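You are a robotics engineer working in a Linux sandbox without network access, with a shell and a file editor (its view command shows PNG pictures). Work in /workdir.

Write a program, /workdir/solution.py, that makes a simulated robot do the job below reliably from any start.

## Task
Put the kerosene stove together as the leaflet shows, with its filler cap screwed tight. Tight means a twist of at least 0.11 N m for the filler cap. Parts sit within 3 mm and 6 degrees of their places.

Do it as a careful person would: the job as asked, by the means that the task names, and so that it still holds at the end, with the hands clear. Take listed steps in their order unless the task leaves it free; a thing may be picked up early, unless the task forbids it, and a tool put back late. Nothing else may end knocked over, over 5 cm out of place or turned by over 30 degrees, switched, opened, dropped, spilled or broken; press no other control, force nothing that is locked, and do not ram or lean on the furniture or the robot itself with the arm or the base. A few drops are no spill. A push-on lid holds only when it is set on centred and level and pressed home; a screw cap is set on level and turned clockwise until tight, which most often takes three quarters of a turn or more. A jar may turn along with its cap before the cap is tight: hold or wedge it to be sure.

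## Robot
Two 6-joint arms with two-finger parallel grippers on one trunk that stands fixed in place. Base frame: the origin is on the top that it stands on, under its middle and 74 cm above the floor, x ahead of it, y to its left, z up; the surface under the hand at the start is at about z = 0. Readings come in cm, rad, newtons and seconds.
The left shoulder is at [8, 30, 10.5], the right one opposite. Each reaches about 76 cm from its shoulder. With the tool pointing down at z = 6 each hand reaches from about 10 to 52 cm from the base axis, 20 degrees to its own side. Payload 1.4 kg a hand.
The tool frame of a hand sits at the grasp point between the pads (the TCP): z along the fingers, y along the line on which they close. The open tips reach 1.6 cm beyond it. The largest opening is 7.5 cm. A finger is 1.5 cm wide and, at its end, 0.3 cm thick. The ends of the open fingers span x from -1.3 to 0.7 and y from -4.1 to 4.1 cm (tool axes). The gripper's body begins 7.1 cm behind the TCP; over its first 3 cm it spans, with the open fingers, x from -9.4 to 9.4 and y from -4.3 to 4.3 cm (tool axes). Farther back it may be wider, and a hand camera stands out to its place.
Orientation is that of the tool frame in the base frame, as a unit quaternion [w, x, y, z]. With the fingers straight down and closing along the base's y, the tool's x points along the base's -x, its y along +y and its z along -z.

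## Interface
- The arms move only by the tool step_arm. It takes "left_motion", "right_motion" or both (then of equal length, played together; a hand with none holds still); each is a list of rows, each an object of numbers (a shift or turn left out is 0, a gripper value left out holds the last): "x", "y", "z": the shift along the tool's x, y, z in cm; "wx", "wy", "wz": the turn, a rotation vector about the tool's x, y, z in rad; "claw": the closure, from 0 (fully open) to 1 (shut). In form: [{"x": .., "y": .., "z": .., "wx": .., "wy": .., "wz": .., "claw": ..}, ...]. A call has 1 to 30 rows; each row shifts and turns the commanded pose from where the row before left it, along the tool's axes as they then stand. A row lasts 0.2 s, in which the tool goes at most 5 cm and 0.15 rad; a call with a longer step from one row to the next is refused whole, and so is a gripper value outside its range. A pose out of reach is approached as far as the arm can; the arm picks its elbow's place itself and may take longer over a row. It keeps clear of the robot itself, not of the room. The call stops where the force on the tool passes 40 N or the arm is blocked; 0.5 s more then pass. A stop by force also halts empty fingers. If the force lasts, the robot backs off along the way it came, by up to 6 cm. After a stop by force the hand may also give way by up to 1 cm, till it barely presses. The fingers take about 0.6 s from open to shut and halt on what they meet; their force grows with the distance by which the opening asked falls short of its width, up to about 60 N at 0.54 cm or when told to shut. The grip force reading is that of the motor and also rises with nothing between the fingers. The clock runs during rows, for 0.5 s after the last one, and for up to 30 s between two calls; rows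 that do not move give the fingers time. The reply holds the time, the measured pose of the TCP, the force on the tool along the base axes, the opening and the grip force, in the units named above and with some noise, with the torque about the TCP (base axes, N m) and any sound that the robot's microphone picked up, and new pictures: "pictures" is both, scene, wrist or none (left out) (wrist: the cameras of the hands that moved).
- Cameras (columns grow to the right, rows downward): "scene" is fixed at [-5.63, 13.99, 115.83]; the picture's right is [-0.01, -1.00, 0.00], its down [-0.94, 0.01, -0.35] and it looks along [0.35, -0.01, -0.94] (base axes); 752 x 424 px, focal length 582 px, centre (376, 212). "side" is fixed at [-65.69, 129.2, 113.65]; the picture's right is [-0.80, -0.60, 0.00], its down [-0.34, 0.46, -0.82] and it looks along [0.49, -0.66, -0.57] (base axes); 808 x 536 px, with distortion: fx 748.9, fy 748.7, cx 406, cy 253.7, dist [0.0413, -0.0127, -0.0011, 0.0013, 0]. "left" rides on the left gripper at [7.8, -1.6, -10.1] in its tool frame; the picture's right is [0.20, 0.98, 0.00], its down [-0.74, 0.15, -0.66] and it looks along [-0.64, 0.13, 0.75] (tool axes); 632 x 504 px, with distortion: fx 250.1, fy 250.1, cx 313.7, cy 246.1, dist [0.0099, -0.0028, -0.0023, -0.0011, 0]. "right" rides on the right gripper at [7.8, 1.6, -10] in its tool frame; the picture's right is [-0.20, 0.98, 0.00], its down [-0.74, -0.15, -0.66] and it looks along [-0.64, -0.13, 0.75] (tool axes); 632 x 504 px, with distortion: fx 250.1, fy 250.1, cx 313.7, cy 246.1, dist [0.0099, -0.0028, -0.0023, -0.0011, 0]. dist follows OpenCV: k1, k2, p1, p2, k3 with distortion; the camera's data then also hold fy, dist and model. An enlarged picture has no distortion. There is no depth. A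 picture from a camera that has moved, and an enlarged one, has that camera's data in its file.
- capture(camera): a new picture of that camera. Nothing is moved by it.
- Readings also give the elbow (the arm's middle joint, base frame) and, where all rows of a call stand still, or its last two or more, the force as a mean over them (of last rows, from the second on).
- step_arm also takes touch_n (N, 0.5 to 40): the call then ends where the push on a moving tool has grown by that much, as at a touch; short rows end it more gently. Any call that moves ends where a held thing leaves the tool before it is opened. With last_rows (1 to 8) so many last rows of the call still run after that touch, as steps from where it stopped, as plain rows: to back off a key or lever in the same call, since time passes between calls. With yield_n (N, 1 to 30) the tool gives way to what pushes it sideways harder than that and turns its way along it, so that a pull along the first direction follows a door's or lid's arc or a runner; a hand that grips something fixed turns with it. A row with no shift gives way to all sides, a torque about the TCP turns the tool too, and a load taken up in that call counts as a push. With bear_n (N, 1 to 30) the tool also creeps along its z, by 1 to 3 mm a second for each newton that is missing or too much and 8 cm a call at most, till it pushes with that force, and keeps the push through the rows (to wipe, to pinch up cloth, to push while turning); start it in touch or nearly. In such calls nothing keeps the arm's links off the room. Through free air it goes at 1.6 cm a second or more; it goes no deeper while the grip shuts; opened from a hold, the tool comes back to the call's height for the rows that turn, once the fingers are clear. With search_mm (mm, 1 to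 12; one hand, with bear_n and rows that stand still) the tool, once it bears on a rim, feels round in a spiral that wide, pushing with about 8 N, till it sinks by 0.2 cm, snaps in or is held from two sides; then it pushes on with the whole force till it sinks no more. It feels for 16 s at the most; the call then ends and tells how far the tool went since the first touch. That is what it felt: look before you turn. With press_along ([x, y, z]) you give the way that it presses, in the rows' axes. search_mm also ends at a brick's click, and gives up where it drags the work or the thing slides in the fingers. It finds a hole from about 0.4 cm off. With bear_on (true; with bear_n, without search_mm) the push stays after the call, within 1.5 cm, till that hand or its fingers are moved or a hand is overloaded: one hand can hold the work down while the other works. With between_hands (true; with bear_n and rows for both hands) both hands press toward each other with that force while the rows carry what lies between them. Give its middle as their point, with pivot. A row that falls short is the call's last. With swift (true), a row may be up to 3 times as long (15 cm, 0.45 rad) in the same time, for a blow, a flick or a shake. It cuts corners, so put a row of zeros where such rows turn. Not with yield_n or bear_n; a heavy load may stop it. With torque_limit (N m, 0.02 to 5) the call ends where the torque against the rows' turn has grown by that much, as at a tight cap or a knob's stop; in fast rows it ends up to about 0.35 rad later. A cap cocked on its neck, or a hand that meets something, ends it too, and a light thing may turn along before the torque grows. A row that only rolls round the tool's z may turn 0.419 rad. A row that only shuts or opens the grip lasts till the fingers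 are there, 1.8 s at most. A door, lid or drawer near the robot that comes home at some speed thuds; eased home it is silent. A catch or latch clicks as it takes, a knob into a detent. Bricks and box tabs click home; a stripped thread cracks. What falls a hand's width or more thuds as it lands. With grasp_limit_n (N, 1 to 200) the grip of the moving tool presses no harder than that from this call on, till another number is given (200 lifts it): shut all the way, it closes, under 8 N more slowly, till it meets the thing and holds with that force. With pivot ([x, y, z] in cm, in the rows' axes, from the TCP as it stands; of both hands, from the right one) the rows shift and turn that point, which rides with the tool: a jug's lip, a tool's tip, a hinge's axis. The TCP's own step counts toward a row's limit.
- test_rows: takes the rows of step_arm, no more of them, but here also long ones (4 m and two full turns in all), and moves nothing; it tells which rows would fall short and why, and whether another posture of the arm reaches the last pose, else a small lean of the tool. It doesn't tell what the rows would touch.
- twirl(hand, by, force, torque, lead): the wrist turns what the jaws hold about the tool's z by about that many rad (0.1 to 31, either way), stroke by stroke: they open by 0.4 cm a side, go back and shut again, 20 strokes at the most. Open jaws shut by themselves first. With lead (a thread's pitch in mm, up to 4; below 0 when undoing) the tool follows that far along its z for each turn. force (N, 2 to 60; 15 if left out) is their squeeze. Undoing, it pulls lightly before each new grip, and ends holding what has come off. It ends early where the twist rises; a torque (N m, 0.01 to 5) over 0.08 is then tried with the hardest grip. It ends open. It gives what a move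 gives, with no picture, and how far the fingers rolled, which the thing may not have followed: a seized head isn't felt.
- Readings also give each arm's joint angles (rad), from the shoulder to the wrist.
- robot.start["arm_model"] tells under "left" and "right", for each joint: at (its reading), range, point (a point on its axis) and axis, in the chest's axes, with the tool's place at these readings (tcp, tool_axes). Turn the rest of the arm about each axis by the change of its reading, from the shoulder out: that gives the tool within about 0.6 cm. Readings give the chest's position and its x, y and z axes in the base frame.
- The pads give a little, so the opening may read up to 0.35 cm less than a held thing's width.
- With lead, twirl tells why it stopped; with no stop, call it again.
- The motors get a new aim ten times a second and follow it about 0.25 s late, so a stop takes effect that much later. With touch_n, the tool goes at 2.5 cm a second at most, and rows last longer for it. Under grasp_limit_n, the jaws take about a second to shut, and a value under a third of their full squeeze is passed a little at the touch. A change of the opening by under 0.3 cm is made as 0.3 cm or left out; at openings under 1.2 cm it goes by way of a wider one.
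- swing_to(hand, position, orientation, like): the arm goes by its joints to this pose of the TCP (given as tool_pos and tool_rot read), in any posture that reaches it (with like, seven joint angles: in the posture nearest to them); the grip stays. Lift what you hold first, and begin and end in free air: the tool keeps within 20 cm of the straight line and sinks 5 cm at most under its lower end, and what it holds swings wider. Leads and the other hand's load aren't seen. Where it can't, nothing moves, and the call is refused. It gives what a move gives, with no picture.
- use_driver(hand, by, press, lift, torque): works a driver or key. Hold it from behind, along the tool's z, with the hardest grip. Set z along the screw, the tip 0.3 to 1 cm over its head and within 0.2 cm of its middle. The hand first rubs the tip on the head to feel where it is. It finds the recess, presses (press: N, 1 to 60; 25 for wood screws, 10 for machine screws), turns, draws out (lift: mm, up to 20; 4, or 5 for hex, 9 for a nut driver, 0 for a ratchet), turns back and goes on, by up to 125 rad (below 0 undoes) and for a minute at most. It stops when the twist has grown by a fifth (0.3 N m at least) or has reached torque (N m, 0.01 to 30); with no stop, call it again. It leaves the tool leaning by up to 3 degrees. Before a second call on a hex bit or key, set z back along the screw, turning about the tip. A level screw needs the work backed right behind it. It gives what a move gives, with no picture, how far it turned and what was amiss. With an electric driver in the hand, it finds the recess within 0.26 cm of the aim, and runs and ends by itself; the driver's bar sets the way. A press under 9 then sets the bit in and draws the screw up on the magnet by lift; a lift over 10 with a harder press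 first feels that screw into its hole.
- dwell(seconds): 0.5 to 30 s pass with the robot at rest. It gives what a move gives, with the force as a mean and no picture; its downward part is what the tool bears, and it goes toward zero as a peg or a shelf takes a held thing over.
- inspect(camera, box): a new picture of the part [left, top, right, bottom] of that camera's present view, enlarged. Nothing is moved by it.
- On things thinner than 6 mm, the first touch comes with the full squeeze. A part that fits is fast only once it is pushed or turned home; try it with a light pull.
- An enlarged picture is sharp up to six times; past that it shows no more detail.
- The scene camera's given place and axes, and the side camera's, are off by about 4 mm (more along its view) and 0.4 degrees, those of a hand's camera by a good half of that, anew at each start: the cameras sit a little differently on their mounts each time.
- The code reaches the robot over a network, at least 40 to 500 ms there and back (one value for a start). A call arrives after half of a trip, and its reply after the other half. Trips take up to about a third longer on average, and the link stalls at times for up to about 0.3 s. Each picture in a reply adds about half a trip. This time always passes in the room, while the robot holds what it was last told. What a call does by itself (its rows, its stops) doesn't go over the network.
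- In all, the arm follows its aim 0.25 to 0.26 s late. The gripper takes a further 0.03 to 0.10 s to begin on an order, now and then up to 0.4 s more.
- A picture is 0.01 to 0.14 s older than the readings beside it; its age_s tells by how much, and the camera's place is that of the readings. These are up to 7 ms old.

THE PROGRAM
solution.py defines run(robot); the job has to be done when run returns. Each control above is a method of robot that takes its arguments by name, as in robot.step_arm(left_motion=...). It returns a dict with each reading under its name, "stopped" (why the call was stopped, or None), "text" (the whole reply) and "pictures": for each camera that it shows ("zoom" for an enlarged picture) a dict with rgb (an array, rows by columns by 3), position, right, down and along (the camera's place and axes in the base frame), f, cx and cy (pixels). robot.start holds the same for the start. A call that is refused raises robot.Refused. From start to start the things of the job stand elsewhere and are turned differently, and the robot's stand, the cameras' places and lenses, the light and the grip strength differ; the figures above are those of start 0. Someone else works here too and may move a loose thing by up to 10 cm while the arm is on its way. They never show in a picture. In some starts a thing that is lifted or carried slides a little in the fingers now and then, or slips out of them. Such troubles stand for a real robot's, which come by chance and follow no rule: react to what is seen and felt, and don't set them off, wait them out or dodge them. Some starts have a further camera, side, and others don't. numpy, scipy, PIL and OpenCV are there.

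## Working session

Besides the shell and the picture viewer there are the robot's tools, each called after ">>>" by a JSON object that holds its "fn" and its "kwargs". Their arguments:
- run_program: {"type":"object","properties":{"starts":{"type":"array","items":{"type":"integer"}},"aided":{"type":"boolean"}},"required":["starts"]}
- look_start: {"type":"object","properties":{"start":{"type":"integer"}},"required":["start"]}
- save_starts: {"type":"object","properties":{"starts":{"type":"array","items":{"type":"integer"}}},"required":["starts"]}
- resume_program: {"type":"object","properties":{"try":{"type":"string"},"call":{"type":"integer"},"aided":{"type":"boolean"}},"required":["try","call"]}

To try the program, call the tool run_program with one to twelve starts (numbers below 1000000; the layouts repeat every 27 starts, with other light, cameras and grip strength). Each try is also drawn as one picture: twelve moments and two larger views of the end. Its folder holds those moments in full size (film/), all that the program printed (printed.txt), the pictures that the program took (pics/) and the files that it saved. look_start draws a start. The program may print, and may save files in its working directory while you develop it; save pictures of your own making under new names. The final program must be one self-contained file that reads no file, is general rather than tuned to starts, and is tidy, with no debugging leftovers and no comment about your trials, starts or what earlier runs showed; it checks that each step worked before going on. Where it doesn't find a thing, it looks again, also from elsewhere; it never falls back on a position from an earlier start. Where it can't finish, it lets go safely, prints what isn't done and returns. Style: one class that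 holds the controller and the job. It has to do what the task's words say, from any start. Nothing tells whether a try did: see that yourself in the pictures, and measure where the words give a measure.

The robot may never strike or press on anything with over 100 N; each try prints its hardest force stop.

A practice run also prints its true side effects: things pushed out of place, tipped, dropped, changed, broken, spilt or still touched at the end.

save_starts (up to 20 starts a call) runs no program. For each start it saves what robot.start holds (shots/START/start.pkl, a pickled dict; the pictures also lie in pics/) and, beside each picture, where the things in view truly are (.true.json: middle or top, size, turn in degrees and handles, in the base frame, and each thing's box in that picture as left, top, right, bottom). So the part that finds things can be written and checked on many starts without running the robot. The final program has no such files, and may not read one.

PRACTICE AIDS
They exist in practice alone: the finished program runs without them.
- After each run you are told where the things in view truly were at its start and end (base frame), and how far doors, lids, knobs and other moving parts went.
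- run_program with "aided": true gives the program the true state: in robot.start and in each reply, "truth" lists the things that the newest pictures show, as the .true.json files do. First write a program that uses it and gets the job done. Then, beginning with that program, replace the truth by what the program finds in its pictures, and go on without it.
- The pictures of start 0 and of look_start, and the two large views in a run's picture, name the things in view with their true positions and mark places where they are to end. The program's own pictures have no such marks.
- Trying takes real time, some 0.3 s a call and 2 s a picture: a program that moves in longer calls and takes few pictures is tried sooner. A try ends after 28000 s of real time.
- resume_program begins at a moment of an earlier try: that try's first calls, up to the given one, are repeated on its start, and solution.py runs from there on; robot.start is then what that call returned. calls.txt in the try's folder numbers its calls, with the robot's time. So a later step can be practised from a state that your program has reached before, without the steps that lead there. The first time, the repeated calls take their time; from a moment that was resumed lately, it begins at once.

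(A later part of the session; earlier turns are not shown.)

```bash
cd /workdir/runs; awk '/===== spreader/{p=1} p' 012_start5/log.txt | grep -v "  miss\|  check" | cut -c1-150 | awk 'BEGIN{n=0} /===== leg/{n++} n!=2&&n!=3 || /plate|support/{print} /===== plate/{n=9}'
```

```text
[223] ===== spreader right 2.54 tilt 0.5 w 1.58 t 358.1 
[225]   see support True share 0.80 shown 0.51 sur 3 [-0.01  0.05 -0.   -1.16 -0.71 -1.71]
[225]   see spreader False share 0.01 shown 1.00 sur 0 [ 0.    0.   -0.   -0.03  0.06 -0.06]
TROUBLE the spreader is not where it was
[241]   find spreader [ -0.    -0.     0.    17.6  -17.02   0.  ]
[241] ===== spreader right 3.11 tilt 0.5 w 1.58 t 373.1 
[244]   see spreader True share 0.67 shown 1.00 sur 13 [-0.04  0.08  0.   -1.1  -0.52 -2.27]
[246] width 1.45 60.2 astray [-0.02  0.01  0.01 -0.39 -0.95 -1.14]
[247] lifted 1.5 1.74 [-0.5, 2.8, -1.1] [-0.04, -0.02, -0.05]
[249]   see spreader True share 0.82 shown 0.66 sur 3 [-0.01  0.04 -0.    0.56  0.07 -0.76]
[249]   see tank True share 0.68 shown 0.12 sur 1 [-0.    0.01  0.03 -0.02 -0.84  0.37]
[249]   see drum True share 0.88 shown 0.26 sur 1 [-0.   -0.01  0.    0.22  0.11  0.32]
[249]   see wide sleeve True share 0.91 shown 0.59 sur 2 [-0.    0.   -0.01  0.29 -0.34  0.21]
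[249]   see narrow sleeve True share 0.90 shown 0.51 sur 1 [ 0.01  0.01 -0.    0.42  0.14  0.38]
[251]   see spreader True share 0.85 shown 0.66 sur 1 [ 0.01 -0.01 -0.01  0.36  0.09 -0.27]
[251]   see tank True share 0.65 shown 0.11 sur 0 [0.01 0.   0.01 0.05 0.03 0.16]
[251]   see drum True share 0.80 shown 0.27 sur 0 [ 0.   -0.   -0.    0.16 -0.01  0.18]
[251]   see wide sleeve True share 0.91 shown 0.60 sur 1 [-0.01 -0.   -0.    0.15 -0.18  0.14]
[251]   see narrow sleeve True share 0.83 shown 0.43 sur 0 [ 0.    0.01 -0.    0.17  0.05 -0.02]
[252] dip [-0.05 -0.17  0.08  1.3  -0.92 -1.31] F [0.6, -0.2, 0.6]
[253] down [-0.01  0.08  0.07  0.29  0.44  0.22] F [3.3, 1.1, 4.8]
[254] pressed [-0.12  0.73  0.06 -2.63 -0.2   2.06] F [-2.2, 0.6, 13.1] 01, 0.0001, 1.0]]
[255] TEXT step_arm right hand out of reach, approached as far as the arm can: row 1 (row 1: the arm can't take that pose from this posture; short by 
[258]   see spreader True share 0.81 shown 0.91 sur 1 [-0.01  0.04  0.    0.52  0.24 -0.78]
[258] seated [-0.01  0.04 -0.    0.18  0.11 -0.77]
[258] ===== leg right 2.43 tilt 0.5 w 1.4 t 402.9 
[260]   see plate True share 0.72 shown 0.93 sur 2 [ 0.    0.02  0.01 -0.43  0.59 -1.22]
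[260]   see leg True share 0.67 shown 0.78 sur 0 [-0.03  0.05 -0.    0.11 -0.06 -0.13]
[263] width 1.29 59.5 astray [-0.05  0.    0.01  0.01 -0.84  0.73]
[264] lifted 4.5 5.54 [-1.9, -1.7, -3.1] [0.02, -0.01, -0.04]
[266]   see leg True share 0.76 shown 0.61 sur 2 [-0.07 -0.17 -0.02  2.13 -1.09  0.23]
[266]   see tank True share 0.74 shown 0.24 sur 1 [ 0.01 -0.    0.    0.74  0.37 -0.07]
[266]   see drum True share 0.82 shown 0.44 sur 1 [ 0.    0.02 -0.    0.17 -0.1   0.1 ]
[266]   see wide sleeve True share 0.86 shown 0.50 sur 0 [ 0.   -0.01 -0.   -0.   -0.14 -0.11]
[266]   see narrow sleeve True share 0.90 shown 0.09 sur 0 [ 0.01  0.   -0.   -0.01 -0.06  0.02]
[266]   see spreader True share 0.81 shown 1.00 sur 0 [ 0.   -0.01 -0.    0.14  0.04  0.13]
[268]   see leg True share 0.88 shown 0.56 sur 1 [-0.01  0.01  0.01 -0.18 -0.12 -0.04]
[268]   see tank True share 0.66 shown 0.14 sur 4 [-0.    0.02  0.03 -0.23 -0.73  0.42]
[268]   see drum True share 0.82 shown 0.17 sur 1 [ 0.01  0.01 -0.   -0.14 -0.03  0.04]
[268]   see wide sleeve True share 0.91 shown 0.24 sur 1 [ 0.    0.01 -0.   -0.07 -0.11 -0.32]
[268]   see narrow sleeve True share 0.95 shown 0.09 sur 0 [-0.    0.01 -0.    0.11  0.06 -0.07]
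[268]   see spreader True share 0.95 shown 0.23 sur 0 [-0.01 -0.01  0.    0.02  0.06 -0.11]
[270] dip [ 0.07 -0.12  0.08 -0.78 -0.68 -0.49] F [3.1, 0.2, 3.6]
[271] down [-0.05  0.05 -0.02 -0.5  -0.64  1.14] F [0.5, 1.8, 3.8]
[272] pressed [-0.19  0.33 -0.03 -1.72 -1.27  2.3 ] F [-2.6, -0.7, 13.3] 01, 0.0001, 1.0]]
[276]   see leg True share 0.70 shown 0.78 sur 1 [ 0.01 -0.03  0.    0.25  0.47 -0.99]
[276] seated [-0.   -0.02  0.    0.1   0.15 -0.93]
[278]   see plate True share 0.78 shown 0.95 sur 1 [ 0.   -0.   -0.01  0.33  0.45 -0.5 ]
[301]   see plate True share 0.79 shown 0.84 sur 2 [ 0.    0.01  0.01  0.45  1.02 -0.39]
[319] ===== plate right 3.52 tilt 0.5 w 5.95 t 483.3 
[321]   see plate True share 0.73 shown 0.43 sur 7 [ 0.01 -0.02 -0.03  1.73 -0.29 -0.61]
[324] width 5.96 60.1 astray [ 0.    0.02 -0.06 -1.15 -0.14  0.24]
[325] lifted 1.5 0.64 [-2.5, -2.3, -5.6] [-0.11, 0.09, -0.05]
[327]   see plate True share 0.78 shown 0.36 sur 1 [ 0.02  0.02  0.08 -0.66  1.2  -0.09]
[327]   see wide sleeve True share 0.77 shown 0.12 sur 5 [ 0.   -0.05  0.01  1.8   0.79  1.1 ]
[327]   see spreader True share 0.65 shown 0.93 sur 0 [ 0.01  0.01 -0.   -0.02 -0.02  0.13]
[327]   see leg True share 0.50 shown 0.44 sur 1 [-0.06 -0.05  0.01 -0.09  0.13 -0.21]
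[329]   see plate True share 0.77 shown 0.35 sur 0 [ 0.    0.   -0.   -0.03  0.05  0.01]
[329]   see wide sleeve True share 0.64 shown 0.12 sur 0 [ 0.01  0.    0.    0.    0.35 -0.15]
[329]   see spreader True share 0.76 shown 1.00 sur 0 [ 0.01  0.02 -0.01  0.   -0.08 -0.08]
[329]   see leg False share 0.28 shown 0.29 sur 0 [ 0.    0.   -0.   -0.02 -0.02 -0.19]
[333] dip [-0.01 -0.17  0.01  0.5  -0.14  0.3 ] F [2.7, -0.3, 1.2]
[334] down [-0.01 -0.01 -0.05  0.47 -0.35  1.55] F [2.3, 0.4, 3.0]
[335] pressed [-0.02  0.71 -0.12 -2.58 -2.78  2.44] F [-1.8, -1.7, 11.3] 01, 0.0001, 1.0]]
[339]   see plate True share 0.72 shown 0.37 sur 2 [ 0.03  0.04  0.05  0.41  0.46 -2.16]
[339] seated [ 0.01  0.04  0.04  0.2   0.12 -1.94]
[339] ===== support right 3.39 tilt 0.65 w 1.12 t 510.7 
[341]   see leg rack True share 0.66 shown 0.88 sur 2 [ 0.02  0.02  0.01 -0.77  0.94 -0.88]
[341]   see support True share 0.58 shown 1.00 sur 9 [ 0.05  0.   -0.01  0.38  0.7   1.07]
[345] width 1.12 59.7 astray [-0.05 -0.02 -0.01 -0.79 -0.44 -0.51]
[346] lifted 1.5 1.81 [0.4, 1.7, -3.4] [0.07, 0.01, -0.01]
[348]   see support True share 0.64 shown 0.37 sur 4 [ 0.08 -0.   -0.07  0.09  0.23  1.22]
[348]   see plate True share 0.68 shown 0.32 sur 4 [-0.06 -0.02 -0.03 -0.08 -1.33  1.05]
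[348]   see drum True share 0.88 shown 0.12 sur 3 [-0.    0.03  0.01 -1.02 -0.05 -0.23]
[348]   see wide sleeve True share 1.00 shown 0.18 sur 0 [ 0.   -0.    0.    0.18  0.01  0.07]
[348]   see spreader True share 0.88 shown 0.16 sur 0 [ 0.   -0.   -0.    0.16 -0.03  0.03]
[350]   see support True share 0.69 shown 0.42 sur 2 [-0.   -0.04 -0.   -0.34  0.12  0.49]
[350]   see plate True share 0.73 shown 0.21 sur 3 [ 0.03 -0.04 -0.02  0.11 -0.44  0.19]
[350]   see wide sleeve True share 1.00 shown 0.11 sur 0 [-0.   -0.    0.   -0.03  0.03  0.08]
[354] dip [ 0.02 -0.06  0.05  0.05 -0.6  -1.37] F [3.6, 0.8, 4.5]
[355] down [-0.02  0.14 -0.    0.13 -0.16 -1.48] F [3.0, 2.3, 5.5]
[356] pressed [ 0.02  0.98  0.02 -9.3   1.33  3.61] F [0.2, 0.7, 9.0] 01, 0.0001, 1.0]]
[360]   see support False share 0.44 shown 0.65 sur 17 [-0.19 -0.31 -0.23  0.15 -0.7   7.58]
[360] seated [-0. -0.  0. -0.  0.  0.]
[360] ===== support right 3.65 tilt 0.85 w 1.12 t 539.2 
[362]   see support True share 0.81 shown 0.77 sur 2 [ 0.01 -0.01  0.01  0.51 -0.05  1.61]
[362]   see support True share 0.52 shown 1.00 sur 5 [ 0.01  0.01  0.03 -1.31  0.36  0.68]
[365] width 1.12 60.2 astray [-0.01 -0.03  0.   -0.95  0.25  0.53]
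[366] lifted 1.5 1.58 [-0.8, -0.5, -2.1] [0.08, -0.02, -0.04]
[368]   see support True share 0.83 shown 0.38 sur 2 [ 0.07  0.06 -0.01 -0.17  0.41  0.45]
[368]   see tank True share 0.70 shown 0.09 sur 6 [-0.03  0.01  0.06  0.04 -2.81  0.75]
[368]   see plate True share 0.66 shown 0.84 sur 7 [-0.01  0.01  0.03  0.33  0.33 -0.99]
[368]   see drum False share 0.34 shown 0.15 sur 1 [ 0.    0.    0.    0.11 -0.24 -0.09]
[368]   see wide sleeve True share 0.51 shown 0.16 sur 0 [-0.   -0.   -0.    0.03  0.03  0.02]
[368]   see spreader True share 0.72 shown 0.68 sur 0 [ 0.    0.01 -0.    0.05  0.03  0.11]
[368]   see leg True share 0.90 shown 0.19 sur 0 [ 0.01  0.01 -0.    0.06 -0.01 -0.11]
[368]   see leg True share 0.86 shown 0.26 sur 2 [-0.06 -0.05  0.    0.25  0.43  0.31]
[370]   see support True share 0.66 shown 0.41 sur 4 [-0.04 -0.02 -0.03  0.3   0.02 -0.46]
[370]   see plate True share 0.61 shown 0.71 sur 2 [-0.01  0.01 -0.02 -0.45 -0.13 -0.12]
[370]   see drum True share 0.68 shown 0.23 sur 22 [ 0.02  0.05 -0.    0.62  0.68  0.7 ]
[370]   see wide sleeve True share 0.46 shown 0.16 sur 0 [-0.01  0.    0.   -0.07 -0.16 -0.04]
[370]   see spreader True share 0.84 shown 0.54 sur 2 [ 0.    0.01 -0.01  0.2  -0.19  0.06]
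[370]   see leg True share 0.92 shown 0.12 sur 0 [ 0.01  0.01 -0.    0.06 -0.08 -0.12]
[370]   see leg True share 0.76 shown 0.27 sur 2 [ 0.02  0.02  0.   -0.02 -0.4  -0.12]
[373] dip [-0.03 -0.05 -0.01  0.49 -0.57 -1.01] F [-1.3, -1.8, -0.6]
[374] down [ 0.02  0.22 -0.03 -1.57 -0.61 -1.42] F [1.0, 0.3, 4.5]
[375] pressed [ 0.14  0.8  -0.03 -4.88 -1.37  3.71] F [-5.2, -0.5, 12.1] 01, 0.0001, 1.0]]
[379]   see support True share 0.66 shown 0.48 sur 1 [ 0.09  0.05  0.06 -0.13  0.19  1.39]
[379] seated [ 0.09  0.05  0.06 -0.08  0.06  1.35]
[379] ===== support right 5.51 tilt 0.65 w 4.3 t 567.1 
[381]   see support True share 0.91 shown 1.00 sur 5 [ 0.07 -0.03  0.    0.68  1.54  2.82]
[381]   see support True share 0.90 shown 1.00 sur 0 [ 0.    0.01  0.   -0.01 -0.01  0.06]
[384] width 4.32 59.8 astray [-0.04 -0.01  0.   -0.6  -0.94 -0.72]
[385] lifted 1.5 1.58 [-0.8, -1.3, -3.7] [0.03, -0.01, -0.05]
[387]   see support True share 0.79 shown 0.71 sur 13 [-0.15  0.1  -0.05 -0.47 -1.68 -1.83]
[387]   see plate True share 0.69 shown 0.52 sur 8 [-0.01  0.01 -0.01 -0.7   1.13  0.68]
[387]   see wide sleeve True share 0.55 shown 0.26 sur 5 [-0.    0.02  0.    0.52 -0.3   0.08]
[387]   see narrow sleeve True share 0.96 shown 0.11 sur 5 [-0.02  0.   -0.01  0.41  0.48 -0.14]
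[387]   see spreader True share 0.76 shown 1.00 sur 9 [-0.    0.01  0.01  0.64  0.23  0.18]
[387]   see leg True share 0.86 shown 0.13 sur 0 [-0.   -0.02  0.    0.1  -0.03  0.05]
[389]   see support True share 0.85 shown 0.75 sur 5 [ 0.13  0.   -0.04  0.18  0.89 -0.06]
[389]   see plate True share 0.71 shown 0.33 sur 11 [ 0.03  0.02 -0.05 -1.18  0.65 -0.26]
[389]   see wide sleeve True share 0.66 shown 0.12 sur 3 [-0.   -0.   -0.    0.35 -0.16  0.24]
[389]   see spreader True share 0.77 shown 0.50 sur 3 [0.01 0.   0.01 0.29 0.2  0.09]
[393] dip [ 0.01 -0.03  0.09  0.61 -0.08 -1.99] F [1.6, 1.9, 3.3]
[394] down [-0.1   0.15  0.04 -0.81 -0.23 -2.07] F [1.9, 2.9, 6.1]
[395] pressed [-0.46  0.79  0.02 -3.74 -0.87 -1.68] F [-3.7, 0.4, 12.0] 01, 0.0001, 1.0]]
[399]   see support True share 0.69 shown 0.58 sur 2 [ 0.01  0.01  0.02 -0.84  0.06  2.1 ]
[399] seated [ 0.   -0.01  0.01 -0.28 -0.02  1.78]
cpu 23.490114703
```

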